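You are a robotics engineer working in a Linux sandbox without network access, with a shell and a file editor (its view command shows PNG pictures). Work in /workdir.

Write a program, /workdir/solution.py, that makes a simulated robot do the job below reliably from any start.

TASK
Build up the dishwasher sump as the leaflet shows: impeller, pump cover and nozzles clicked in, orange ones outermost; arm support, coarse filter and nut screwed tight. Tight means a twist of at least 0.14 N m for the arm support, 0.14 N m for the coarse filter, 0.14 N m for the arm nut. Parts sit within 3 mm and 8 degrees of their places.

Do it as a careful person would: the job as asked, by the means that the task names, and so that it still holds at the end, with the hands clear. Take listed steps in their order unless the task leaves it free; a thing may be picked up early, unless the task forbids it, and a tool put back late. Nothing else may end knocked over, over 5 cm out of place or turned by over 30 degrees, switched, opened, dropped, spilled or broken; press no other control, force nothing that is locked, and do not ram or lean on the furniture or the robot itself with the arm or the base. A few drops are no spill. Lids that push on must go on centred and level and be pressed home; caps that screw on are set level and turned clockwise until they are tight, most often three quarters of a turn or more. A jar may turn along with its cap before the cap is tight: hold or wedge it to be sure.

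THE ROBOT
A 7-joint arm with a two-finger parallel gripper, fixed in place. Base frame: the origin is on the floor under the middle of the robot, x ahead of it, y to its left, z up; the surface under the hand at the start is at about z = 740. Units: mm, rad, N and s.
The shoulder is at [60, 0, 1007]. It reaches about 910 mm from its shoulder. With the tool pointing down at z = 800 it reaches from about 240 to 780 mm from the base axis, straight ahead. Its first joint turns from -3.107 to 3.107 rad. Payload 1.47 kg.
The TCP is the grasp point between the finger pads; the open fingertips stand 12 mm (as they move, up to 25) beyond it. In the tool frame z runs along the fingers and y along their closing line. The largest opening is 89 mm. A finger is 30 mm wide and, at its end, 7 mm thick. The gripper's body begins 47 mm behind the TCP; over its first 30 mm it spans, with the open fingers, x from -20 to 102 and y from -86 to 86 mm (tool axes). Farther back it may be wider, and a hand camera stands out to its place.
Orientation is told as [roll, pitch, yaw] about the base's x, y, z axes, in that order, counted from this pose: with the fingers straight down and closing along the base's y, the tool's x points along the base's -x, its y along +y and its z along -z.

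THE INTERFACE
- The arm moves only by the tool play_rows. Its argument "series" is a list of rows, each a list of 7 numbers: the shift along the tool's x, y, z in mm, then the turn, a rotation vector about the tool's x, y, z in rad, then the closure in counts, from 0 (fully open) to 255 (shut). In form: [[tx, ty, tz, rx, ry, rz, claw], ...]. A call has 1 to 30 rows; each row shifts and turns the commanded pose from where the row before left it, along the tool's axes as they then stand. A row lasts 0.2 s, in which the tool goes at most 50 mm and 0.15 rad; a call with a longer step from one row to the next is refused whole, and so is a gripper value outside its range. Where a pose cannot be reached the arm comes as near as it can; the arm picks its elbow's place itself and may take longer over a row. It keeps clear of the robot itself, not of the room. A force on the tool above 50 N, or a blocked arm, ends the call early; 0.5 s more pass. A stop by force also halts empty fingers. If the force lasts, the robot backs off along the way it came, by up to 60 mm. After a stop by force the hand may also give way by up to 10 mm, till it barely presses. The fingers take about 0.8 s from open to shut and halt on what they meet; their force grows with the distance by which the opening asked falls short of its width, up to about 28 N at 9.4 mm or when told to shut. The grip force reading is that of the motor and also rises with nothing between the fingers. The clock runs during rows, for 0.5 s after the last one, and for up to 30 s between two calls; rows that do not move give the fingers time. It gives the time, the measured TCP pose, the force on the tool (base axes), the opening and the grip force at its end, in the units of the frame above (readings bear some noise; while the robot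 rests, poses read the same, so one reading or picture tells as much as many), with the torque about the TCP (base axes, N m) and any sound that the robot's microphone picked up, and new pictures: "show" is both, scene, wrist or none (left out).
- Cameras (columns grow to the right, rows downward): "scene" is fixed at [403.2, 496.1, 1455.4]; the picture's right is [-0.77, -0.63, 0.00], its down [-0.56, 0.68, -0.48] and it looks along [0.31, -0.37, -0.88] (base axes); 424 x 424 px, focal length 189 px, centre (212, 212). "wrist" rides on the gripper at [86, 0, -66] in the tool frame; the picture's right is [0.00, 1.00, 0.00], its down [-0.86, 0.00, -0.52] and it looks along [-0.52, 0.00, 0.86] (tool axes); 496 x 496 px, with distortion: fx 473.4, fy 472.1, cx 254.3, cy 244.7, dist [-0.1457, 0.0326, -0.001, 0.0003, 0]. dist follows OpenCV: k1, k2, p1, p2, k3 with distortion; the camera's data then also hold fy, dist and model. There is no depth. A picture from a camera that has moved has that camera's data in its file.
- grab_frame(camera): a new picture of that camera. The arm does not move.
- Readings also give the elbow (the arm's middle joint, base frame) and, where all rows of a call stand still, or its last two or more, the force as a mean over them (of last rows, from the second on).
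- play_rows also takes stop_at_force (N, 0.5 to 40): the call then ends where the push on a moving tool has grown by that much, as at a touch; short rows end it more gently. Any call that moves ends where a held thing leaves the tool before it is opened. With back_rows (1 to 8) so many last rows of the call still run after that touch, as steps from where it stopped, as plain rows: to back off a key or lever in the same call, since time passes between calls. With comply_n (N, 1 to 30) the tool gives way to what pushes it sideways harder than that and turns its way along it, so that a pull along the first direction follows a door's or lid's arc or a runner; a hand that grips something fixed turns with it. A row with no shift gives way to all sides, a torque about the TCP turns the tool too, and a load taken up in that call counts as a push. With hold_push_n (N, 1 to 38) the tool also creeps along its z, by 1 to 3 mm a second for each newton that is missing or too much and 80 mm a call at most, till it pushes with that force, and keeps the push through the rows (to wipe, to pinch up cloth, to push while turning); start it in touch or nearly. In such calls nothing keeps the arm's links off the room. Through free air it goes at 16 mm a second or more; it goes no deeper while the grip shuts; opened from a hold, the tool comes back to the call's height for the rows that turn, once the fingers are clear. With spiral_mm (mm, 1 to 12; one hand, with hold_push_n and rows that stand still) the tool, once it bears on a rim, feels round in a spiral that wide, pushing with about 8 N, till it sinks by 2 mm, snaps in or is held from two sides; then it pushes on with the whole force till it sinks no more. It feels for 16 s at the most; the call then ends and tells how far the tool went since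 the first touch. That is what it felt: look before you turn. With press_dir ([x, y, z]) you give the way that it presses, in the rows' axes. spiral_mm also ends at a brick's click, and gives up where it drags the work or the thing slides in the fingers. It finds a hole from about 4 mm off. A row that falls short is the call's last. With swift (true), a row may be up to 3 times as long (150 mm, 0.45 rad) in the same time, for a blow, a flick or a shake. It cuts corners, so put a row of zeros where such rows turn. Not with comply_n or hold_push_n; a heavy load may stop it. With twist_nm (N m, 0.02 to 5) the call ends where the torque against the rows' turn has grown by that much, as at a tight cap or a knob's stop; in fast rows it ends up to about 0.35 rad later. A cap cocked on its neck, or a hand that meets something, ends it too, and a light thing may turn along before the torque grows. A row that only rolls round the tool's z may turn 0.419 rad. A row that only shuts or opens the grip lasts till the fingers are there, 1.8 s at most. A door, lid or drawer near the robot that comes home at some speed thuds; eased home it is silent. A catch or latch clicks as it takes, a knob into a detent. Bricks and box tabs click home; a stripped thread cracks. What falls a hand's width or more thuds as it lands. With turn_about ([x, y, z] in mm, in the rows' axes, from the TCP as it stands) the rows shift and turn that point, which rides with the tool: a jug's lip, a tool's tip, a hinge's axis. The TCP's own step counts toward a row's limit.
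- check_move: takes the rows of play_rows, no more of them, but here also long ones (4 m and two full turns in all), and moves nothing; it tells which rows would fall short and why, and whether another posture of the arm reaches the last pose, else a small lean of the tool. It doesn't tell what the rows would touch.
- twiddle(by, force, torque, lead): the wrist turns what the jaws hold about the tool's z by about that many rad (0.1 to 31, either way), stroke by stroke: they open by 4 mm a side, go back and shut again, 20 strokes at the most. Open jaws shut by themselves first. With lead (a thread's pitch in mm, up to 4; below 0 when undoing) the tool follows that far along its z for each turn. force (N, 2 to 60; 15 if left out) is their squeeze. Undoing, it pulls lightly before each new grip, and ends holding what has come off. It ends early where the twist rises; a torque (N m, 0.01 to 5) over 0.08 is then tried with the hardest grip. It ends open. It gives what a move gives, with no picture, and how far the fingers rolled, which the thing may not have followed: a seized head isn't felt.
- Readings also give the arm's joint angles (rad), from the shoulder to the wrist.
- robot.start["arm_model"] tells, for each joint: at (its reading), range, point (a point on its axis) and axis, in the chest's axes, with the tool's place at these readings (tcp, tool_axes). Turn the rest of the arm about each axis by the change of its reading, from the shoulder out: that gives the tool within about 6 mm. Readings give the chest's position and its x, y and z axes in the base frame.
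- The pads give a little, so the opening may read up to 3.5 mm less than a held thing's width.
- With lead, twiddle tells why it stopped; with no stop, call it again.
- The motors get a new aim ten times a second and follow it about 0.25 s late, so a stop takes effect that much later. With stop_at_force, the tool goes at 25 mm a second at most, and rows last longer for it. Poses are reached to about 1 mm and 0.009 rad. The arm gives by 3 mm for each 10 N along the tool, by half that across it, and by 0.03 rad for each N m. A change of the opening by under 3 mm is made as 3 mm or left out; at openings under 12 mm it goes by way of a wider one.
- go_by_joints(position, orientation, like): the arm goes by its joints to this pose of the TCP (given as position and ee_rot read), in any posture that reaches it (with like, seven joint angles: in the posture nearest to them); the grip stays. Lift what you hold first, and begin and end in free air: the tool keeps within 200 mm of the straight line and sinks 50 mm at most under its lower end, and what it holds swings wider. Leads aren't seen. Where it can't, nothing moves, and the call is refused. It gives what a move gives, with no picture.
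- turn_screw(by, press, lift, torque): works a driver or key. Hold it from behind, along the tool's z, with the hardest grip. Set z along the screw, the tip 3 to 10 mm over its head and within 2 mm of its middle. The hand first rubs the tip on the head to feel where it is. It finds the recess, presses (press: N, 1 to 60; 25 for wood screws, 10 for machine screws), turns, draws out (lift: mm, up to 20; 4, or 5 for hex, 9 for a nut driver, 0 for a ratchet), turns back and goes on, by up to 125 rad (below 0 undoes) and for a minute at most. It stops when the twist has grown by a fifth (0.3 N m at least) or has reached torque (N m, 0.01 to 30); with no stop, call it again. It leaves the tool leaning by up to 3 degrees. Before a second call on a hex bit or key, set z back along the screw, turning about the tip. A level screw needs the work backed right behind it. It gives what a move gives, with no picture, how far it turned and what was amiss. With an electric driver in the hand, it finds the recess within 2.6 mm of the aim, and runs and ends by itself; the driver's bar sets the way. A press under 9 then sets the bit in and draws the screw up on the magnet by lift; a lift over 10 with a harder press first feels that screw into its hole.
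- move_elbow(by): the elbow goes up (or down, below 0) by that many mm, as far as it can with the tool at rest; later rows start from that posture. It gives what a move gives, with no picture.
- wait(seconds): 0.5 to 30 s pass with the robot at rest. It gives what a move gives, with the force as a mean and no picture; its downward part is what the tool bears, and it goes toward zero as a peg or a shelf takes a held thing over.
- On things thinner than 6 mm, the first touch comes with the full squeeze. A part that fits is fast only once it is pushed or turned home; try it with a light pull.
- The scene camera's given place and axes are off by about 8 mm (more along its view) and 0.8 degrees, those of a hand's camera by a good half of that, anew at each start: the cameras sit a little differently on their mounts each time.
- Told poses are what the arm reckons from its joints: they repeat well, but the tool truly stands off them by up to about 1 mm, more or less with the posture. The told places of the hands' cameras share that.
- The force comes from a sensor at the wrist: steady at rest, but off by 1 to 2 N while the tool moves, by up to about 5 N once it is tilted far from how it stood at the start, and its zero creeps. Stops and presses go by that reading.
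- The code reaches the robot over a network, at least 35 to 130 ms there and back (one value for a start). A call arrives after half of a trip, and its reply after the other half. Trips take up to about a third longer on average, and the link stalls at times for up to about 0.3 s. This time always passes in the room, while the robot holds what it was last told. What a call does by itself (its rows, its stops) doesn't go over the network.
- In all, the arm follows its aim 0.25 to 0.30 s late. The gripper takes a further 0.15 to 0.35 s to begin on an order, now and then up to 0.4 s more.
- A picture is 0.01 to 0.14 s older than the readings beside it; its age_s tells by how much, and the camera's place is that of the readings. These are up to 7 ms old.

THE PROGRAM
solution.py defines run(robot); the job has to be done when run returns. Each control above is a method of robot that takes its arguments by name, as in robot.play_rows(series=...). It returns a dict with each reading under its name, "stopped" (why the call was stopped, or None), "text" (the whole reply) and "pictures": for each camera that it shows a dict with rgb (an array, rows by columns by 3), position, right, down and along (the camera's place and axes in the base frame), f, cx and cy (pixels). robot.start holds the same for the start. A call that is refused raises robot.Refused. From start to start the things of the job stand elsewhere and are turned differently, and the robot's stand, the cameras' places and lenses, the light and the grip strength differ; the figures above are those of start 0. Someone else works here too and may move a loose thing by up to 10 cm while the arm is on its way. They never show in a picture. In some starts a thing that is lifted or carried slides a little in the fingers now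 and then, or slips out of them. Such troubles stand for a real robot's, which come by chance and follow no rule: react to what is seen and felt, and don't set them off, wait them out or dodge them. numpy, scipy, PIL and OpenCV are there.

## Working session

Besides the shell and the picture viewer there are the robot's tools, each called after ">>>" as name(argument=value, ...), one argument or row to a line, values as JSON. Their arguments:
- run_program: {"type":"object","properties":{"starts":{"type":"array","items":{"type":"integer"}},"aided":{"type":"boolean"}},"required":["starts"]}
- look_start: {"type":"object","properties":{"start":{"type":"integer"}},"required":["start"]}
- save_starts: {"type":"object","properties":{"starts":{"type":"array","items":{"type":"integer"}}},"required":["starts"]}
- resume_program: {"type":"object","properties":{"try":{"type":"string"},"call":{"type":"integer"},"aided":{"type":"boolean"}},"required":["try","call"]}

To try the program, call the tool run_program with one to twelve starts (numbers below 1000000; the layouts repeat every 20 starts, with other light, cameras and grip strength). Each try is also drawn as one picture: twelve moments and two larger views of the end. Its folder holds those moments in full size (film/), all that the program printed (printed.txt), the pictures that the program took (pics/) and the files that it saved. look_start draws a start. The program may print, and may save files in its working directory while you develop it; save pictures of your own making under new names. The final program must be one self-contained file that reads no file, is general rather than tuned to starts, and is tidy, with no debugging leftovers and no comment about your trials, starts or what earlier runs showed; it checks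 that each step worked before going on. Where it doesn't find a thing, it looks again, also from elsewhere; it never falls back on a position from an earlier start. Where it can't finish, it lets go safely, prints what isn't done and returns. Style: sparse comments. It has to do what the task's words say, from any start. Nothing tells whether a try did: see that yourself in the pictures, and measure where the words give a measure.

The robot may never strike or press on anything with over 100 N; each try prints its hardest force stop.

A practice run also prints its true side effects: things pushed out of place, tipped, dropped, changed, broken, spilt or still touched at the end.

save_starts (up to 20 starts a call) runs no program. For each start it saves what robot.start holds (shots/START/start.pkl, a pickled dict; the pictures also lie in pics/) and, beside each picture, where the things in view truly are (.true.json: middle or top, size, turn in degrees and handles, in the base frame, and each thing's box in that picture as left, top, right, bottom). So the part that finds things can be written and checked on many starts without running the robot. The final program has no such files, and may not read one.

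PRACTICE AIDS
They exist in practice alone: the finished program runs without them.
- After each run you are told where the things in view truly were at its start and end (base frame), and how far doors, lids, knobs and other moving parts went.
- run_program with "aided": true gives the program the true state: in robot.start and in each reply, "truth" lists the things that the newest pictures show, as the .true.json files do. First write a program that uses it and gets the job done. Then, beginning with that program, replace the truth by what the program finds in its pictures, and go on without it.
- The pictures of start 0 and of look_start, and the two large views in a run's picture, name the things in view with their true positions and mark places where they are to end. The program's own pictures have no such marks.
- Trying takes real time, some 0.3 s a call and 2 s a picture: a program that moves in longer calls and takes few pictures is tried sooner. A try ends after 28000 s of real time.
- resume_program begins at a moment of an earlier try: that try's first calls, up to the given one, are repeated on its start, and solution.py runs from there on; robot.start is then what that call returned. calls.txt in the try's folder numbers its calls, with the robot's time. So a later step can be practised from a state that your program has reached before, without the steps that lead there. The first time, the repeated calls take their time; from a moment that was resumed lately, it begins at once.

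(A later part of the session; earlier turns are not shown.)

```bash
cd /workdir; ls; ls dev dev/src; wc -l dev/src/*.py dev/hooks.py
```

```text
dev
pics
runs
shots
solution.py
start0
tmp
dev:
build.py
hooks.py
lib0.py
lib1.py
lib2.py
m_parts.py
m_sump.py
mock.py
mock2.py
mont.py
off.py
sol.py
src
src_v1
src_v2
t1.py
t10.py
t11.py
t12.py
t13.py
t2.py
t20.py
t21.py
t22.py
t23.py
t24.py
t3.py
t30.py
t4.py
t5.py
t6.py
t7.py
t8.py
t9.py
tune.py
vis.py
vw.py
x1.py
x_collect.py
x_near.py
x_ref.py

dev/src:
a_base.py
b_shapes.py
c_arm.py
d_vision.py
e_find.py
f_plan.py
g_work.py
h_job.py
  105 dev/src/a_base.py
  183 dev/src/b_shapes.py
  147 dev/src/c_arm.py
  210 dev/src/d_vision.py
  162 dev/src/e_find.py
  249 dev/src/f_plan.py
  280 dev/src/g_work.py
  301 dev/src/h_job.py
   89 dev/hooks.py
 1726 total
```

```bash
cd /workdir/dev/src; cat a_base.py b_shapes.py c_arm.py
```

```text
"""Builds up the dishwasher sump in the order of its leaflet.

Parts are found by colour and measured by fitting their edges in wrist pictures.
Lengths are in mm, angles in rad.
"""
import contextlib
import functools
import itertools
from typing import NamedTuple

import cv2
import numpy as np
from scipy.ndimage import distance_transform_edt, maximum_filter
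from scipy.spatial import cKDTree
from scipy.spatial.transform import Rotation

TABLE = 740.0
X, Y, Z = np.eye(3)
DOWN = np.diag([-1.0, 1.0, -1.0])
norm = np.linalg.norm


class Trouble(Exception):
    """A step did not work out."""


class Refusal(Trouble):
    """The robot refused a call."""


def turn(vector):
    return cv2.Rodrigues(np.asarray(vector, float))[0]


def rotvec(R):
    return cv2.Rodrigues(np.ascontiguousarray(R))[0].ravel()


def wrap(angle, period=2 * np.pi):
    return (angle + period / 2) % period - period / 2


def ramp(value, start, end):
    return np.clip((value - start) / (end - start), 0, 1)


def flat(angle):
    return np.array([np.cos(angle), np.sin(angle), 0.0])


def bearing(vector):
    return np.arctan2(vector[1], vector[0])


def between(a, b):
    return np.arctan2(norm(np.cross(a, b)), a @ b)


def swing(a, b):
    """The least rotation that takes direction a to direction b."""
    axis = np.cross(a, b)
    return turn(axis / norm(axis) * between(a, b)) if norm(axis) > 1e-9 else np.eye(3)


def hand(heading, lean=0.0):
    """Tool axes with the camera on the side of heading and the fingers leaning that way."""
    return turn(Z * (heading - np.pi)) @ turn(Y * lean) @ DOWN


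class Pose:
    def __init__(self, p=(0, 0, 0), R=np.eye(3)):
        self.p, self.R = np.array(p, float), R

    def __matmul__(self, other):
        return Pose(self.out(other.p), self.R @ other.R)

    def __add__(self, shift):
        return Pose(self.p + shift, self.R)

    def inverse(self):
        return Pose(-self.p @ self.R, self.R.T)

    def out(self, points):
        return points @ self.R.T + self.p

    def into(self, points):
        return (points - self.p) @ self.R

    def turned(self, R, pivot):
        return Pose(R @ (self.p - pivot) + pivot, R @ self.R)

    def back(self, distance):
        return self + -distance * self.R[:, 2]

    @property
    def axis(self):
        return self.R[:, 2]

    @property
    def yaw(self):
        return bearing(self.R[:, 0])


def gap(points, others):
    return cKDTree(others).query(points)[0].min()
class Sweep:
    """An (r, z) outline swept round a rectangular core; a solid of revolution if there is none."""
    CELL = 0.2

    def __init__(self, outline, at=(0, 0), core=(0, 0), taper=0.0):
        self.outline = np.array(outline, float)
        self.at, self.core, self.taper = np.array(at, float), np.array(core, float), taper
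        self.corner = np.array([0, self.outline[:, 1].min() - 2])
        cells = (self.outline - self.corner) / self.CELL
        mask = np.zeros(cells.max(0).astype(int)[::-1] + 12, np.uint8)
        cv2.fillPoly(mask, [np.round(cells * 16).astype(np.int32)], 1, shift=4)
        self.depth = self.CELL * (cv2.distanceTransform(mask, cv2.DIST_L2, 3)
                                  - cv2.distanceTransform(1 - mask, cv2.DIST_L2, 3))

    def inside(self, points):
        """How deep the points lie in the solid."""
        x, y = np.abs(points[..., 0] - self.at[0]), np.abs(points[..., 1] - self.at[1])
        r = np.hypot(np.maximum(x - self.core[0], 0), np.maximum(y - self.core[1] + self.taper * x, 0))
        rows, columns = self.depth.shape
        return self.depth[np.clip((points[..., 2] - self.corner[1]) / self.CELL + 0.5, 0, rows - 1).astype(int),
                          np.minimum(r / self.CELL + 0.5, columns - 1).astype(int)]

    def loop(self, r, z, step):
        """Points and tangents once round the core."""
        a, b = self.core
        arc = np.linspace(0, np.pi / 2, 16)
        quarter = np.vstack([[a + r, 0], np.c_[a + r * np.cos(arc), b - self.taper * a + r * np.sin(arc)], [0, b + r]])
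        length = np.r_[0, np.cumsum(norm(np.diff(quarter, axis=0), axis=1) + 1e-6)]
        count = max(2, int(length[-1] / step))
        s = (np.arange(count) + 0.5) / count * length[-1]
        here, ahead = (np.c_[np.interp(s + d, length, quarter[:, 0]), np.interp(s + d, length, quarter[:, 1])]
                       for d in (-0.02, 0.02))
        way = (ahead - here) / (norm(ahead - here, axis=1)[:, None] + 1e-9)
        return np.vstack([np.c_[here * sign + self.at, np.full(count, z), way * sign, np.zeros(count)]
                          for sign in itertools.product((1, -1), repeat=2)])

    def sides(self):
        return [(a, b) for a, b in zip(self.outline, np.roll(self.outline, -1, 0)) if a[0] or b[0]]

    def edges(self, step):
        return np.vstack([self.loop(r, z, min(step, r / 2 + self.core.max())) for r, z in self.outline if r > 0])

    def limbs(self, eye, step):
        """The lines along which round walls turn away from the eye."""
        lines = [np.zeros((0, 6))]
        sight = eye[:2] - self.at
        for (r, z0), (r1, z1) in self.sides():
            if r == r1 and z1 > z0 + 2 and r < norm(sight) and not self.core.any():
                z = np.linspace(z0 + 0.5, z1 - 0.5, int((z1 - z0) / step) + 2)
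                for sign in (1, -1):
                    foot = self.at + r * flat(bearing(sight) + sign * np.arccos(r / norm(sight)))[:2]
                    lines.append(np.c_[np.tile(foot, (len(z), 1)), z, np.tile(Z, (len(z), 1))])
        return np.vstack(lines)

    def skin(self, step, caps=True):
        rings = [self.loop(r, z, step)[:, :3] for a, b in self.sides() if caps or a[0] == b[0]
                 for r, z in np.linspace(a, b, int(norm(b - a) / step) + 1, endpoint=False)]
        if self.core.any():
            x, y = np.meshgrid(*(np.linspace(-c, c, int(2 * c / step) + 2) for c in self.core))
            top = np.c_[x.ravel() + self.at[0], y.ravel() + self.at[1], np.full(x.size, self.outline[-1, 1])]
            rings.append(top[np.abs(y.ravel()) <= self.core[1] - self.taper * np.abs(x.ravel())])
        return np.vstack(rings)


def block(r, z0, z1, **where):
    return Sweep([(0, z0), (r, z0), (r, z1), (0, z1)], **where)


class Shape:
    """A main solid, less its holes, with fittings. Its origin is the middle of its underside.

    tilts: how its axis stands when it rests on the table. period: after what turn it looks the same.
    """

    def __init__(self, colour, main, holes=(), fittings=(), tilts=(0,), period=0.0):
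        self.colour, self.main, self.holes, self.fittings = colour, main, holes, fittings
        self.tilts, self.period = np.radians(tilts), period
        size = 2 * (main.core.max() + main.outline[:, 0].max())
        self.step = np.clip(size / 40, 0.8, 3.0)
        self.skin = self.gather(lambda sweep: sweep.skin(np.clip(size / 25, 2.0, 4.5), sweep not in holes))
        self.lines = self.gather(lambda sweep: sweep.edges(self.step))
        self.low, self.high = self.skin.min(0) - 0.5, self.skin.max(0) + 0.5
        self.height = self.skin[:, 2].max()
        self.middle = Z * self.height / 2
        self.radius = norm(self.skin - self.middle, axis=1).max()

    def gather(self, sample):
        points = sample(self.main)
        for hole in self.holes:
            points = points[hole.inside(points) < -0.3]
        return np.vstack([points] + [sample(sweep) for sweep in (*self.holes, *self.fittings)])

    def solid(self, points):
        full = self.main.inside(points) > 0.45
        for hole in self.holes:
            full[full] = hole.inside(points[full]) < -0.3
        for fitting in self.fittings:
            full |= fitting.inside(points) > 0.45
        return full

    def edges(self, eye):
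        return np.vstack([self.lines] + [sweep.limbs(eye, self.step) for sweep in (self.main, *self.fittings)])

    def resting(self, spot, yaw=0.0, tilt=0.0, level=TABLE):
        """Its pose when it rests on a level surface with its middle over the spot."""
        R = turn(Z * yaw) @ turn(Y * tilt)
        return Pose([*(spot[:2] - (R @ self.middle)[:2]), level - (self.skin @ R[2]).min()], R)


NECK, WELL, PUMP, DRAIN = (65, 0), (-70, 0), (0, -50), (0, 52)
JETS = (50, 95, 140)
NOZZLE = [(0, 0), (4, 0), (4.8, 1), (4.8, 7), (8.5, 7), (8.5, 16), (6, 19.3), (1.8, 19.3), (0, 19.3)]
SHAPES = {
    'sump': Shape(
        'grey', Sweep([(0, 38), (30.2, 38), (30.2, 73), (26.1, 73), (26.1, 66), (19.2, 66), (19.2, 42), (0, 42)],
                      core=(109.8, 59.8)),
        holes=[block(40.75, 4.4, 42, at=WELL), block(23.8, 36.2, 42, at=PUMP), block(9.85, 34.2, 42, at=DRAIN),
               block(33.8, 36.2, 42, at=NECK)],
        fittings=[Sweep([(33.8, 36.2), (36.6, 36.2), (36.6, 50), (33.8, 50)], at=NECK),
                  Sweep([(40.75, 0), (44, 0), (44, 40), (40.75, 40)], at=WELL),
                  Sweep([(0, 4.4), (19, 4.4), (19, 15), (16, 18), (0, 18)], at=WELL),
                  block(4, 36.2, 49, at=NECK), block(2.5, 36.2, 47, at=PUMP)], period=2 * np.pi),
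    'diverter disc': Shape(
        'green', Sweep([(4.4, 0), (32.5, 0), (32.5, 4), (9, 4), (9, 15), (8, 16), (4.4, 16)]),
        holes=[block(6.9, 0, 4, at=21 * flat(a)[:2]) for a in (0, 2 * np.pi / 3)], period=2 * np.pi),
    'check valve': Shape(
        'red', Sweep([(0, 0), (9.3, 0), (9.3, 6.8), (6, 6.8), (6, 22.4), (4.5, 23.9), (0, 23.9)]), tilts=(0, 101)),
    'impeller': Shape(
        'white', Sweep([(2.8, 0), (19.7, 0), (19.7, 2.4), (7, 2.4), (7, 17), (6, 17.9), (2.8, 17.9)])),
    'pump cover': Shape('dark', Sweep([(0, 0), (23.4, 0), (23.4, 23.4), (22, 24.9), (0, 24.9)])),
    'arm support': Shape(
        'dark', Sweep([(0, 13.4), (38.8, 13.4), (38.8, 1), (39.9, 0), (42, 0), (42, 16.5), (40.5, 18), (15, 18),
                       (15, 62.8), (10, 62.8), (10, 101), (8.3, 102.7), (4, 102.7), (4, 112), (2.9, 113.3), (0, 113.3)]),
        tilts=(0, 110.8)),
    'filter screen': Shape(
        'grey', block(25, 0, 3, core=(110, 60)),
        holes=[block(16.3, 0, 3, at=NECK), block(40.75, 0, 3, at=WELL)],
        fittings=[Sweep([(40.75, 0), (45, 0), (45, 14), (40.75, 14)], at=WELL), block(1, 3, 17, core=(4, 25))],
        period=2 * np.pi),
    'fine filter': Shape(
        'grey', Sweep([(36, 0), (39, 0), (39, 76), (40, 76), (40, 86), (36, 86)]), tilts=(0, 90)),
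    'coarse filter': Shape(
        'blue', Sweep([(0, 82.8), (21.5, 82.8), (21.5, 0), (24, 0), (24, 82.8), (40.8, 82.8), (40.8, 85.7), (0, 85.7)]),
        fittings=[block(1, 85.7, 101.2, core=(21, 4.4))], tilts=(0, 78), period=np.pi),
    'bearing ring': Shape('white', Sweep([(10.5, 0), (18, 0), (18, 10), (11.5, 10), (10.5, 9)])),
    'spray arm': Shape(
        'grey', block(6, 0, 16, core=(150, 18), taper=0.074),
        holes=[block(10.4, 0, 16)] + [block(5.15, 8.5, 16, at=(side * r, 0)) for r in JETS for side in (1, -1)],
        fittings=[Sweep([(10.4, 16), (19, 16), (19, 20), (10.4, 20)])], period=np.pi),
    'blue nozzle': Shape('blue', Sweep(NOZZLE), tilts=(0, 90)),
    'orange nozzle': Shape('orange', Sweep(NOZZLE), tilts=(0, 90)),
    'thrust washer': Shape('dark', Sweep([(10.5, 0), (16, 0), (16, 8), (11.3, 8), (10.5, 7.2)])),
    'arm nut': Shape('blue', Sweep([(0, 0), (15.3, 0), (15.3, 12.3), (13, 15.3), (0, 15.3)])),
    'nozzle holder': Shape('tan', block(1, 0, 10, core=(64, 41.5)), period=np.pi),
    'leaflet': Shape('grey', block(1, 0, 8, core=(147.5, 209)), tilts=(60,)),
}


class Body:
    """A thing in the room; it moves along with its carrier, if it has one, and may be screwed fast to it."""

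    def __init__(self, name, pose):
        self.name, self.shape = name, SHAPES[name]
        self.carrier, self.local, self.fast = None, pose, False

    @property
    def pose(self):
        return self.carrier.pose @ self.local if self.carrier else self.local

    @pose.setter
    def pose(self, pose):
        self.local = self.carrier.pose.inverse() @ pose if self.carrier else pose

    @property
    def middle(self):
        return self.pose.out(self.shape.middle)

    def ride(self, carrier):
        pose, self.carrier = self.pose, carrier
        self.pose = pose

    def skin(self):
        return self.pose.out(self.shape.skin)
OPEN = 88.8
CAMERA = Pose([86.5, 0, -65.7], np.array([[0, 1, 0], [-0.856, 0, -0.517], [-0.517, 0, 0.856]]).T)


def fingertip(width):
    """How far the fingertips stand beyond the TCP."""
    return np.sqrt(55 ** 2 - (width / 2 - 9) ** 2) - 30


def hand_boxes(width):
    """Boxes (least corner, greatest corner) round the hand's half with y > 0: three of a finger, then the body."""
    half, tip = width / 2, fingertip(width)
    return np.array([[[-15, half, tip - 38], [15, half + 7, tip]],
                     [[-11, half + 4, tip - 40], [11, half + 13, tip - 16]],
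                     [[-15, half + 2, tip - 56], [15, half + 20, tip - 37]],
                     [[-17, min(half + 2, 16), -100], [17, half + 41, tip - 50]],
                     [[-20, -1, -77], [20, 50, -47]],
                     [[-40, -1, -170], [40, 52, -77]],
                     [[0, -1, -105], [112, 45, -47]]])


class Chain:
    """The arm's kinematics, used to choose postures with the elbow up."""
    WRIST = 247

    def __init__(self, start):
        model = start['arm_model']
        chest = Pose(start['chest position'], np.array(start['chest axes'], float).T)
        self.zero, self.limits = np.array(model['at']), np.array(model['range']) + [0.08, -0.08]
        self.points = chest.out(np.array(model['point'], float))
        axes = np.array(model['axis']) @ chest.R.T
        self.axes = axes / norm(axes, axis=1)[:, None]
        self.tool = chest @ Pose(model['tcp'], Rotation.from_matrix(np.array(model['tool_axes']).T).as_matrix())
        self.base = self.points[0] * [1, 1, 0]

    def forward(self, q):
        """The tool's pose, and each joint's axis and place."""
        R, shift, axes, points = np.eye(3), np.zeros(3), np.empty((7, 3)), np.empty((7, 3))
        for i in range(7):
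            axes[i], points[i] = R @ self.axes[i], R @ self.points[i] + shift
            R = R @ turn(self.axes[i] * (q[i] - self.zero[i]))
            shift = points[i] - R @ self.points[i]
        return Pose(shift, R) @ self.tool, axes, points

    def solve(self, pose, near=None):
        """Joint angles for the pose, or None."""
        wrist = pose.back(self.WRIST).p - self.points[1]
        if not 150 < norm(wrist) < 735:
            return None
        if near is None:
            far = ramp(norm(wrist[:2]), 250, 700)
            near = [bearing(wrist), 1.3 * far - 0.6, 0, 2.6 - 1.5 * far, 0, 1.1, -self.polar(pose)[5]]
        q = np.array(near, float)
        for i in range(45):
            tool, axes, points = self.forward(q)
            error = np.r_[(pose.p - tool.p) / 300, rotvec(pose.R @ tool.R.T)]
            J = np.r_[np.cross(axes, tool.p - points).T / 300, axes.T]
            inverse = J.T @ np.linalg.inv(J @ J.T + 1e-3 * np.eye(6))
            pull = -q * [0, 0, 0.5, 0, 0.08, 0, 0] * (i < 25)
            step = inverse @ error + pull - inverse @ (J @ pull)
            q += step * min(1, 0.4 / (np.abs(step).max() + 1e-9))
            if np.abs(step).max() < 2e-3:
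                break
        within = np.all((q > self.limits[:, 0]) & (q < self.limits[:, 1])) and 0.45 < q[3] < 3.04
        clear_of_pole = q[0] > -0.15 or q[1] > -0.68
        return q if within and clear_of_pole and norm(error) < 3e-3 else None

    def polar(self, pose):
        """The pose as seen from the base: reach, bearing, height, lean (two numbers) and roll."""
        way = pose.p - self.base
        R = turn(-Z * bearing(way)) @ pose.R
        lean = swing(-Z, R[:, 2])
        return np.r_[norm(way[:2]), bearing(way), way[2], rotvec(lean)[:2], bearing(lean.T @ R[:, 0])]

    def placed(self, polar):
        reach, angle, height, *lean, roll = polar
        return Pose(self.base + reach * flat(angle) + Z * height, turn(Z * angle) @ turn([*lean, 0]) @ hand(roll))

    def arc(self, start, end):
        """Poses, half a row apart, that lead round the base from one polar pose to the other."""
        poses = [self.placed(polar) for polar in np.linspace(start, end, 9)]
        steps = [before.inverse() @ after for before, after in zip(poses, poses[1:])]
        rows = int(8 * max(max(norm(step.p) / 46, norm(rotvec(step.R)) / 0.14) for step in steps)) + 1
        return [self.placed(polar) for polar in np.linspace(start, end, 2 * rows + 1)[1:]]


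class Arm:
    """Moves the robot and keeps track of the measured and the commanded pose."""

    def __init__(self, robot):
        self.robot, self.chain, self.heard = robot, Chain(robot.start), ''
        self.read(robot.start)
        self.aim, self.claw = self.pose, 0

    def read(self, reply):
        self.pose = Pose(reply['position'], Rotation.from_euler('xyz', reply['ee_rot']).as_matrix() @ DOWN)
        self.q, self.width = np.array(reply['joint angles']), reply['width']
        self.twist, self.heard = reply['ft_torque'][2], self.heard + str(reply.get('heard', ''))
        self.force = np.array(reply.get('mean force', reply['force']))  #dev
        trace(self, reply)  #dev
        return reply

    def call(self, control, **arguments):
        note_call(control, arguments)  #dev
        try:
            return self.read(getattr(self.robot, control)(**arguments))
        except self.robot.Refused as refusal:
            raise Refusal(f'the robot refused a move ({refusal})') from None

    def play(self, steps, rest=0, show='none', **options):
        """Plays steps (shift and turn in tool axes), then so many rows at rest."""
        rows = [[*map(float, step), self.claw] for step in [*steps, *np.zeros((rest, 6))]]
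        for first in range(0, len(rows), 30):
            reply = self.call('play_rows', series=rows[first:first + 30], **options,
                              show=show if first + 30 >= len(rows) else 'none')
            for row in rows[first:first + 30]:
                self.aim = self.aim @ Pose(row[:3], turn(row[3:6]))
            strayed = norm(self.aim.p - self.pose.p) > 4 or norm(rotvec(self.aim.R.T @ self.pose.R)) > 0.04
            if reply['stopped'] or strayed or 'hold_push_n' in options:
                self.aim = self.pose
                break
        return reply

    def settle(self):
        """At rest in free air the tool stands at its commanded pose, which a push may have shifted."""
        if norm(self.aim.p - self.pose.p) > 1.6 or norm(rotvec(self.aim.R.T @ self.pose.R)) > 0.015:
            self.aim = self.pose

    def follow(self, poses, rest=2, **options):
        steps = [before.inverse() @ after for before, after in zip([self.aim, *poses], poses)]
        return self.play([np.r_[step.p, rotvec(step.R)] for step in steps], rest, **options)

    def move(self, goal, step=30.0, rest=2, **options):
        """Goes in a straight line."""
        shift, spin = goal.p - self.aim.p, rotvec(goal.R @ self.aim.R.T)
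        shares = np.linspace(0, 1, int(max(norm(shift) / step, norm(spin) / 0.12)) + 2)[1:]
        return self.follow([Pose(self.aim.p + s * shift, turn(s * spin) @ self.aim.R) for s in shares], rest, **options)

    def jump(self, goal, q):
        reply = self.call('go_by_joints', position=goal.p.tolist(), like=q.tolist(),
                          orientation=Rotation.from_matrix(goal.R @ DOWN).as_euler('xyz').tolist())
        self.aim = goal if norm(goal.p - self.pose.p) < 3 else self.pose
        return reply

    def grip(self, width):
        self.claw = int(np.clip(round((OPEN - width) / 0.35), 0, 255)) if width > 0 else 255
        return self.play([], 1)
```

```bash
cd /workdir/dev/src; cat d_vision.py e_find.py
```

```text
def slide(direction, spread):
    return np.r_[direction * spread, 0, 0, 0]


def spin(axis, spread):
    return np.r_[0, 0, 0, axis * spread]


def through_box(start, rays, low, high):
    """Where rays enter and leave a box."""
    rays = np.where(np.abs(rays) < 1e-9, 1e-9, rays)
    a, b = (low - start) / rays, (high - start) / rays
    return np.minimum(a, b).max(-1), np.maximum(a, b).min(-1)


class View:
    """A wrist picture, with the hand as it stood."""

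    def __init__(self, picture, tool, width, eye):
        self.rgb, self.tool, self.width, self.eye = picture['rgb'], tool, width, eye
        self.picture = picture  #dev
        axes = np.array([picture['right'], picture['down'], picture['along']]).T
        self.told = Pose(picture['position'], Rotation.from_matrix(axes).as_matrix())
        self.focal = np.array([picture['f'], picture.get('fy', picture['f'])])
        self.centre = np.array([picture['cx'], picture['cy']])
        self.dist = np.array(picture.get('dist', np.zeros(5)), float)
        self.size = np.array(self.rgb.shape[1::-1])
        root = np.sqrt(cv2.GaussianBlur(self.rgb.astype(np.float32), (0, 0), 0.6) + 4)
        light = root.mean(2)
        self.tones = np.dstack([light, root[..., 0] - root[..., 2], 1.5 * (root[..., 1] - light)])
        self.fields = {}

    @property
    def camera(self):
        return self.told @ self.eye.mount

    def project(self, points, camera=None):
        local = (camera or self.camera).into(points)
        depth = np.maximum(local[..., 2], 1.0)
        x, y = local[..., 0] / depth, local[..., 1] / depth
        k1, k2, p1, p2, k3 = self.dist
        r2 = np.minimum(x * x + y * y, 1.0)
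        gain = 1 + r2 * (k1 + r2 * (k2 + r2 * k3)) + 2 * p1 * y + 2 * p2 * x
        return np.stack([x * gain + p2 * r2, y * gain + p1 * r2], -1) * self.focal + self.centre

    def rays(self, pixels):
        ideal = cv2.undistortPoints(((pixels - self.centre) / self.focal).reshape(-1, 1, 2), np.eye(3), self.dist)
        return np.c_[ideal[:, 0], np.ones(len(ideal))] @ self.camera.R.T

    def ground(self, pixels, level):
        rays, eye = self.rays(pixels), self.camera.p
        return eye + rays * ((level - eye[2]) / np.minimum(rays[:, 2:], -0.05))

    def shows(self, points, margin=4):
        """Which points are in the picture and not behind a finger."""
        pixels = self.project(points)
        shown = np.all((pixels > margin) & (pixels < self.size - 1 - margin), axis=1)
        start, end = self.tool.into(points), self.tool.into(self.camera.p)
        mirror = np.where(start[:, 1:2] < 0, [1, -1, 1], 1)
        for low, high in hand_boxes(self.width)[:4]:
            enter, leave = through_box(start * mirror, (end - start) * mirror, low - 0.7, high + 0.7)
            shown &= (enter > leave) | (leave < 0)
        return shown

    def field(self, blur):
        """Edge directions as doubled angles, and edge strength, blurred."""
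        if blur not in self.fields:
            dx, dy = (cv2.Sobel(self.tones, cv2.CV_32F, i, 1 - i, scale=1 / 8) for i in (1, 0))
            along, across = (dx * dx - dy * dy).sum(2), 2 * (dx * dy).sum(2)
            strength = np.hypot(along, across)
            field = np.dstack([along, across, strength]) / (strength + 0.04)[..., None]
            self.fields[blur] = cv2.GaussianBlur(field, (0, 0), blur)
        return self.fields[blur]

    def agreement(self, pixels, normals, blur):
        """How much edge runs across the normals at these pixels, and how much there is in all."""
        field = cv2.remap(self.field(blur), pixels.astype(np.float32), None, cv2.INTER_LINEAR)
        nx, ny = normals.T
        return field[..., 0] * (nx * nx - ny * ny) + field[..., 1] * 2 * nx * ny, field[..., 2]

    def nearest_edges(self, pixels, normals, spread):
        """The offset along each normal to the likeliest edge, and its strength."""
        reach = np.ceil(2 * spread) + 1.5
        t = np.arange(-reach, reach + 0.01, 0.5)
        grid = pixels[:, None] + normals[:, None] * t[:, None]
        side = normals[:, None, ::-1] * [1, -1]
        profile = sum(cv2.remap(self.tones, (grid + k * side).astype(np.float32), None, cv2.INTER_LINEAR,
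                                borderMode=cv2.BORDER_REPLICATE) for k in (-1, 0, 1)) / 3
        slope = norm(profile[:, 2:] - profile[:, :-2], axis=2)
        before, peak, after, t = slope[:, :-2], slope[:, 1:-1], slope[:, 2:], t[2:-2]
        offset = t + 0.25 * (before - after) / np.minimum(before - 2 * peak + after, -1e-6)
        merit = ((peak >= before) & (peak > after)) * np.sqrt(peak) * np.exp(-0.5 * (t / spread) ** 2)
        best = np.arange(len(pixels)), merit.argmax(1)
        found = merit[best] > 0
        return offset[best] * found, peak[best] * found


class Eye:
    """Measures bodies by their edges."""
    MARCH = np.linspace(0, 1, 44) ** 1.5

    def __init__(self):
        self.mount, self.calibrated = Pose(), False
        self.bodies = []

    def unhidden(self, points, view, blockers):
        shown = view.shows(points)
        eye = view.camera.p
        for shape, pose in blockers:
            index = np.flatnonzero(shown)
            start = pose.into(points[index])
            rays = pose.into(eye) - start
            rays /= norm(rays, axis=1)[:, None]
            enter, leave = through_box(start, rays, shape.low, shape.high)
            enter = np.maximum(enter, 0.8)
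            met = enter < leave
            if met.any():
                t = enter[met, None] + (leave - enter)[met, None] * self.MARCH
                shown[index[met]] = ~shape.solid(start[met, None] + rays[met, None] * t[..., None]).any(1)
        return shown

    def outline(self, body, pose, view, most=700):
        """The edges that the view should show of the body and of what is fast on it, in the body's frame."""
        eye = pose.into(view.camera.p)
        edges = body.shape.edges(eye)
        for other in self.bodies:
            if other.carrier is body and other.fast:
                more = other.shape.edges(other.local.into(eye))
                edges = np.r_[edges, np.c_[other.local.out(more[:, :3]), more[:, 3:] @ other.local.R.T]]
        edges = edges[view.shows(pose.out(edges[:, :3]))]
        edges = edges[np.random.default_rng(0).permutation(len(edges))[:2 * most]]
        blockers = [(body.shape, pose)] + [(other.shape, pose @ other.local if other.carrier is body else other.pose)
                                           for other in self.bodies if other is not body]
        return edges[self.unhidden(pose.out(edges[:, :3]), view, blockers)][:most]

    @staticmethod
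    def image(edges, pose, view):
        points = pose.out(edges[:, :3])
        pixels = view.project(points)
        way = view.project(points + 0.3 * edges[:, 3:] @ pose.R.T) - pixels
        return points, pixels, way[:, ::-1] * [1, -1] / (norm(way, axis=1)[:, None] + 1e-9)

    @staticmethod
    def moved(body, pose, move):
        return pose.turned(turn(move[3:]), pose.out(body.shape.middle)) + move[:3]

    def search(self, body, pose, view, moves, keep=3):
        """The best poses on a grid that spans the moves, both ways; coarse grids are searched again more finely."""
        edges = self.outline(body, pose, view, 160)
        if len(edges) < 12:
            return [pose]
        pixels = view.project(pose.out(edges[:, :3]))
        spans = np.array([10 * norm(view.project(self.moved(body, pose, 0.1 * move).out(edges[:, :3])) - pixels,
                                    axis=1).mean() for move in moves])
        blur = next((b for b in (1, 1.5, 2, 3, 4) if np.prod(2 * spans // (1.6 * b) + 1) < 2000 * keep), 6)
        ticks = [np.linspace(-1, 1, 2 * int(span / (1.6 * blur) + 0.5) + 1) * (span > 0.8 * blur) for span in spans]
        grid = np.array(list(itertools.product(*ticks))) @ moves
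        scores = np.zeros(len(grid))
        turns, group = np.unique(grid[:, 3:], axis=0, return_inverse=True)
        for i, vector in enumerate(turns):
            members = np.flatnonzero(group.ravel() == i)
            points, _, normals = self.image(edges, self.moved(body, pose, np.r_[0, 0, 0, vector]), view)
            for chunk in np.array_split(members, len(members) // 2000 + 1):
                scores[chunk] = view.agreement(view.project(points + grid[chunk, None, :3]), normals, blur)[0].sum(1)
        scores = scores.reshape([len(t) for t in ticks])
        peaks = np.flatnonzero(scores == maximum_filter(scores, 3))
        peaks = peaks[np.argsort(-scores.ravel()[peaks])][:keep]
        poses = [self.moved(body, pose, grid[i]) for i in peaks if i == peaks[0] or scores.flat[i] > 0.7 * scores.max()]
        if blur > 1.5 and keep > 1:
            finer = moves * np.minimum(2.6 * blur / spans, 1)[:, None]
            poses = [self.search(body, near, view, finer, 1)[0] for near in poses]
        return poses

    def refine(self, body, pose, views, moves, spread, calibrate=False):
        """Fits the pose along the moves, and the camera's mount if asked; gives the pose and the share of edges met."""
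        count, unknown = len(moves), len(moves) + 6 * calibrate
        nudges = np.diag([5, 5, 5, 0.01, 0.01, 0.01])
        total, outlines, met = np.zeros(unknown), None, []
        for i, sigma in enumerate(np.r_[np.geomspace(spread, 1, 3 + int(spread)), 1, 0.8]):
            if outlines is None or i % 3 == 2:
                outlines = [self.outline(body, pose, view) for view in views]
            H, g, met = 4 * np.eye(unknown), -4 * total, []
            for view, edges in zip(views, outlines):
                if len(edges) < 12:
                    continue
                points, pixels, normals = self.image(edges, pose, view)
                offset, strength = view.nearest_edges(pixels, normals, sigma)
                shifted = [view.project(self.moved(body, pose, 0.01 * move).out(edges[:, :3])) for move in moves]
                shifted += [view.project(points, view.camera @ Pose(0.01 * n[:3], turn(0.01 * n[3:])))
                            for n in nudges[:6 * calibrate]]
                J = 100 * ((np.array(shifted) - pixels) * normals).sum(2)
                weight = np.minimum(strength / 0.3, 1) ** 2 / (1 + (2 * offset / sigma) ** 2)
                H += J * weight @ J.T
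                g += J @ (weight * offset)
                along, everything = view.agreement(pixels[None], normals, 2)
                met.append(ramp(strength, 0.09, 0.24) * np.exp(-0.5 * (offset / 0.8) ** 2)
                           * ramp(along[0] / (everything[0] + 0.01), 0.0, 0.4))
            step = np.linalg.solve(H, g)
            total += step
            pose = self.moved(body, pose, step[:count] @ moves)
            if calibrate:
                nudge = step[count:] @ nudges
                self.mount = self.mount @ Pose(nudge[:3], turn(nudge[3:]))
        return pose, np.concatenate(met).mean() if met else 0.0

    def fit(self, body, views, moves, pose=None, fine=()):
        """The pose within the moves that suits the views best, and the share of edges met there."""
        starts = self.search(body, pose or body.pose, views[0], np.array(moves))
        fits = [self.refine(body, start, views, np.array([*moves, *fine]), 2.5) for start in starts]
        return max(fits, key=lambda fit: fit[1])
def chroma(view):
    """Warmth, greenness and lightness of each pixel, as logarithms."""
    red, green, blue = np.log(cv2.GaussianBlur(view.rgb.astype(np.float32), (0, 0), 1.0) + 6).transpose(2, 0, 1)
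    return np.dstack([red - blue, green - (red + blue) / 2, (red + green + blue) / 3])


def table_tint(views):
    """The wood's colour: that of the warmer pixels."""
    tints = np.vstack([chroma(view)[::4, ::4].reshape(-1, 3) for view in views])
    split = tints[:, 0].mean()
    for _ in range(8):
        warm = tints[:, 0] > split
        split = (np.median(tints[warm, 0]) + np.median(tints[~warm, 0])) / 2
    return np.median(tints[warm], axis=0)


def colours(view, wood):
    """How far each pixel is of each colour, from 0 to 1."""
    warm, green, light = (chroma(view) - wood).astype(np.float32).transpose(2, 0, 1)
    layers = {'blue': ramp(-warm, 0.56, 0.72), 'green': ramp(green, 0.1, 0.18),
              'red': ramp(-green, 0.16, 0.25) * ramp(warm, 0.1, 0.3)}
    layers['orange'] = ramp(warm, 0.26, 0.42) * (1 - layers['red'])
    plain = 1 - np.max(list(layers.values()), axis=0)
    grey = ramp(-warm, 0.14, 0.28) * plain
    bare = plain - grey
    grey *= cv2.erode(plain, np.ones((5, 5)))
    light -= cv2.blur(light * bare, (71, 71)) / (cv2.blur(bare, (71, 71)) + 0.01)
    white = grey * ramp(light, 0.0, 0.25)
    layers.update(grey=grey, white=white, dark=np.maximum(grey - white, bare * ramp(light, -0.5, -0.9)),
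                  wood=bare, tan=bare * ramp(warm, -0.1, 0.25))
    return layers


def loose_moves(shape, pose, reach, angle):
    """The ways in which a resting thing may be off."""
    turns = shape.period or pose.axis[2] < 0.99
    return [slide(X, reach), slide(Y, reach)] + [spin(Z, angle)] * bool(turns)


class Chart:
    """The table from above, put together from views; it finds things by their colour and outline."""
    CELL = 2.0

    def __init__(self, views, wood, level, table=None):
        self.views, self.level = views, level
        self.painted = [colours(view, wood) for view in views]
        frames = [view.ground(np.array([[0, 0], [0, 1], [1, 0], [1, 1.0]]) * view.size, level)[:, :2] for view in views]
        frames = [np.clip(frame, view.camera.p[:2] - 450, view.camera.p[:2] + 450) for frame, view in zip(frames, views)]
        self.corner = np.min(frames, axis=(0, 1))
        size = self.cell(np.max(frames, axis=(0, 1))) + 1
        self.layers = {name: np.zeros(size, np.float32) for name in self.painted[0]}
        weights = np.full(size, 1e-30, np.float32)
        for view, frame, painted in zip(views, frames, self.painted):
            patch = tuple(map(slice, self.cell(frame.min(0)), self.cell(frame.max(0))))
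            spots = np.mgrid[patch].transpose(1, 2, 0) * self.CELL + self.corner
            points = np.dstack([spots, np.full(spots.shape[:2], level + 10)])
            weight = view.shows(points.reshape(-1, 3)).reshape(spots.shape[:2])
            weight = weight * np.exp(-norm(spots - view.camera.p[:2], axis=2) / 25)
            pixels = view.project(points).astype(np.float32)
            weights[patch] += weight
            for name, layer in painted.items():
                self.layers[name][patch] += weight * cv2.remap(layer, pixels, None, cv2.INTER_LINEAR)
        self.seen = weights > 1e-25
        nearest = tuple(distance_transform_edt(~self.seen, return_distances=False, return_indices=True))
        self.layers = {name: (layer / weights)[nearest] for name, layer in self.layers.items()}
        self.layers['wood'] *= self.seen
        self.table = self.table_corners() if table is None else table

    def table_corners(self):
        bare = cv2.morphologyEx(np.uint8(self.layers['wood'] > 0.8), cv2.MORPH_OPEN, np.ones((7, 7)))
        labels = cv2.connectedComponents(cv2.dilate(bare, np.ones((31, 31))))[1] * bare
        cells = np.argwhere(labels == np.bincount(labels[labels > 0]).argmax())
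        return cv2.boxPoints(cv2.minAreaRect(np.float32(cells))) * self.CELL + self.corner

    def inset(self, point):
        """How far the point is inside the table's edge."""
        return cv2.pointPolygonTest(np.float32(self.table), (float(point[0]), float(point[1])), True)

    def fill(self, mask, points, value):
        return cv2.fillConvexPoly(mask, cv2.convexHull(self.cell(points)[:, ::-1].astype(np.int32)), value)

    def cell(self, points):
        return np.round((points[..., :2] - self.corner) / self.CELL).astype(int)

    def stencil(self, shape, pose):
        """Weights that set the shape's lower part, as seen from above, against its surroundings."""
        half = int(1.3 * shape.radius / self.CELL) + 8
        points = pose.out(shape.skin)
        height = np.minimum(points[:, 2:] - self.level, 110)
        cells = np.round(points[:, :2] * (1 + (height - 10) / 450) / self.CELL).astype(int) + half
        whole, inner = np.zeros((2, 2 * half + 1, 2 * half + 1), np.uint8)
        whole[tuple(cells.T)] = inner[tuple(cells[height[:, 0] < 110].T)] = 1
        whole, inner = (cv2.fillConvexPoly(mask, cv2.convexHull(cv2.findNonZero(mask)), 1) if shape.main.core.any()
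                        else cv2.morphologyEx(mask, cv2.MORPH_CLOSE, np.ones((3, 3))) for mask in (whole, inner))
        outer = cv2.dilate(inner, cv2.getStructuringElement(cv2.MORPH_ELLIPSE, (11, 11))) > whole
        return np.float32(inner / inner.sum() - outer / outer.sum())

    def seeds(self, shape, taken, count):
        """Resting poses at which the shape's colour stands out in its form."""
        free = np.ones(self.layers['wood'].shape, np.uint8)
        for body in taken:
            self.fill(free, body.skin(), 0)
        layer, found = self.layers[shape.colour] * free, []
        free &= self.fill(np.zeros_like(free), self.table, 1) & self.seen
        for tilt in shape.tilts:
            span = 2 * np.pi if tilt % np.pi else shape.period * (shape.radius > 70)
            yaws = np.arange(0, span or 0.1, np.pi / np.clip(shape.radius // 8, 4, 18))
            scores = [cv2.filter2D(layer, -1, self.stencil(shape, shape.resting(np.zeros(2), yaw, tilt, self.level)),
                                   borderType=cv2.BORDER_REPLICATE) * free for yaw in yaws]
            best = np.max(scores, axis=0)
            peaks = np.argwhere((best == maximum_filter(best, int(min(shape.radius, 80) / self.CELL))) & (best > 0.12))
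            for i, j in sorted(peaks, key=lambda peak: -best[tuple(peak)])[:count]:
                spot = self.corner + self.CELL * np.array([i, j])
                yaw = yaws[np.argmax([score[i, j] for score in scores])]
                ways = (yaw, yaw + np.pi) if span > 4 else (yaw,)
                found += [(best[i, j], shape.resting(spot, way, tilt, self.level)) for way in ways]
        return [pose for score, pose in found if score > 0.45 * max(seed[0] for seed in found)]

    def nearest_views(self, body):
        points = body.skin()[::7]
        merit = [view.shows(points).mean() - norm(view.camera.p - body.middle) / 1000 for view in self.views]
        order = np.argsort(merit)[::-1][:2]
        return [i for i in order if i == order[0] or self.views[i].shows(points).mean() > 0.3]

    def weigh(self, eye, body):
        """Fits the body to the views; tells how well its edges and its colour agree with them."""
        shape, chosen = body.shape, self.nearest_views(body)[:2 if eye.calibrated else 1]
        views = [self.views[i] for i in chosen]
        reach = min(5 + 0.2 * np.ptp(body.skin()[:, 2]) + 0.06 * shape.radius, 36)
        moves = loose_moves(shape, body.pose, reach, 25 / shape.radius)
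        body.pose, share = eye.fit(body, views, moves, fine=[] if eye.calibrated else [slide(Z, 15)])
        if shape.period and shape.radius < 70:
            body.pose, share = eye.fit(body, views, [spin(body.pose.axis, shape.period / 2)], fine=moves[:2])
        points = body.skin()[::3]
        shown = np.any([view.shows(points) for view in views], axis=0).mean()
        placed = np.mean([self.inset(point) > 0 for point in points[::len(points) // 40]])
        points = points[eye.unhidden(points, views[0], [(shape, body.pose)] + [(b.shape, b.pose) for b in eye.bodies])]
        if len(points) < 0.02 * len(shape.skin):
            return 0.0
        column, row = np.round(views[0].project(points)).astype(int).T
        colour = self.painted[chosen[0]][shape.colour][row, column].mean()
        return share * placed * np.sqrt(ramp(colour, 0.15, 1) * ramp(shown, 0, 0.7))

    def find(self, eye, names):
        """Adds those of the named things that the chart shows to the eye's bodies."""
        names, found = list(names), []
        for large in ('sump', 'filter screen', 'spray arm', 'leaflet', 'coarse filter', 'arm support', 'fine filter', None):
            guesses = []
            for name in sorted(set(names) & {large} if large else set(names)):
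                for pose in self.seeds(SHAPES[name], eye.bodies, names.count(name) + 3):
                    body = Body(name, pose)
                    guesses.append((self.weigh(eye, body), body))
            for merit, body in sorted(guesses, key=lambda guess: -guess[0]):
                clear = all(gap(body.skin()[::5] * [1, 1, 0], other.skin() * [1, 1, 0]) > 3 for other in eye.bodies
                            if other.name == body.name or norm(other.middle - body.middle) < 25)
                seen(body, merit, clear and body.name in names)  #dev
                if body.name in names and merit > 0.3 and clear:
                    names.remove(body.name)
                    found.append(body)
                    eye.bodies.append(body)
            names = [name for name in names if name != large]
        return found
```

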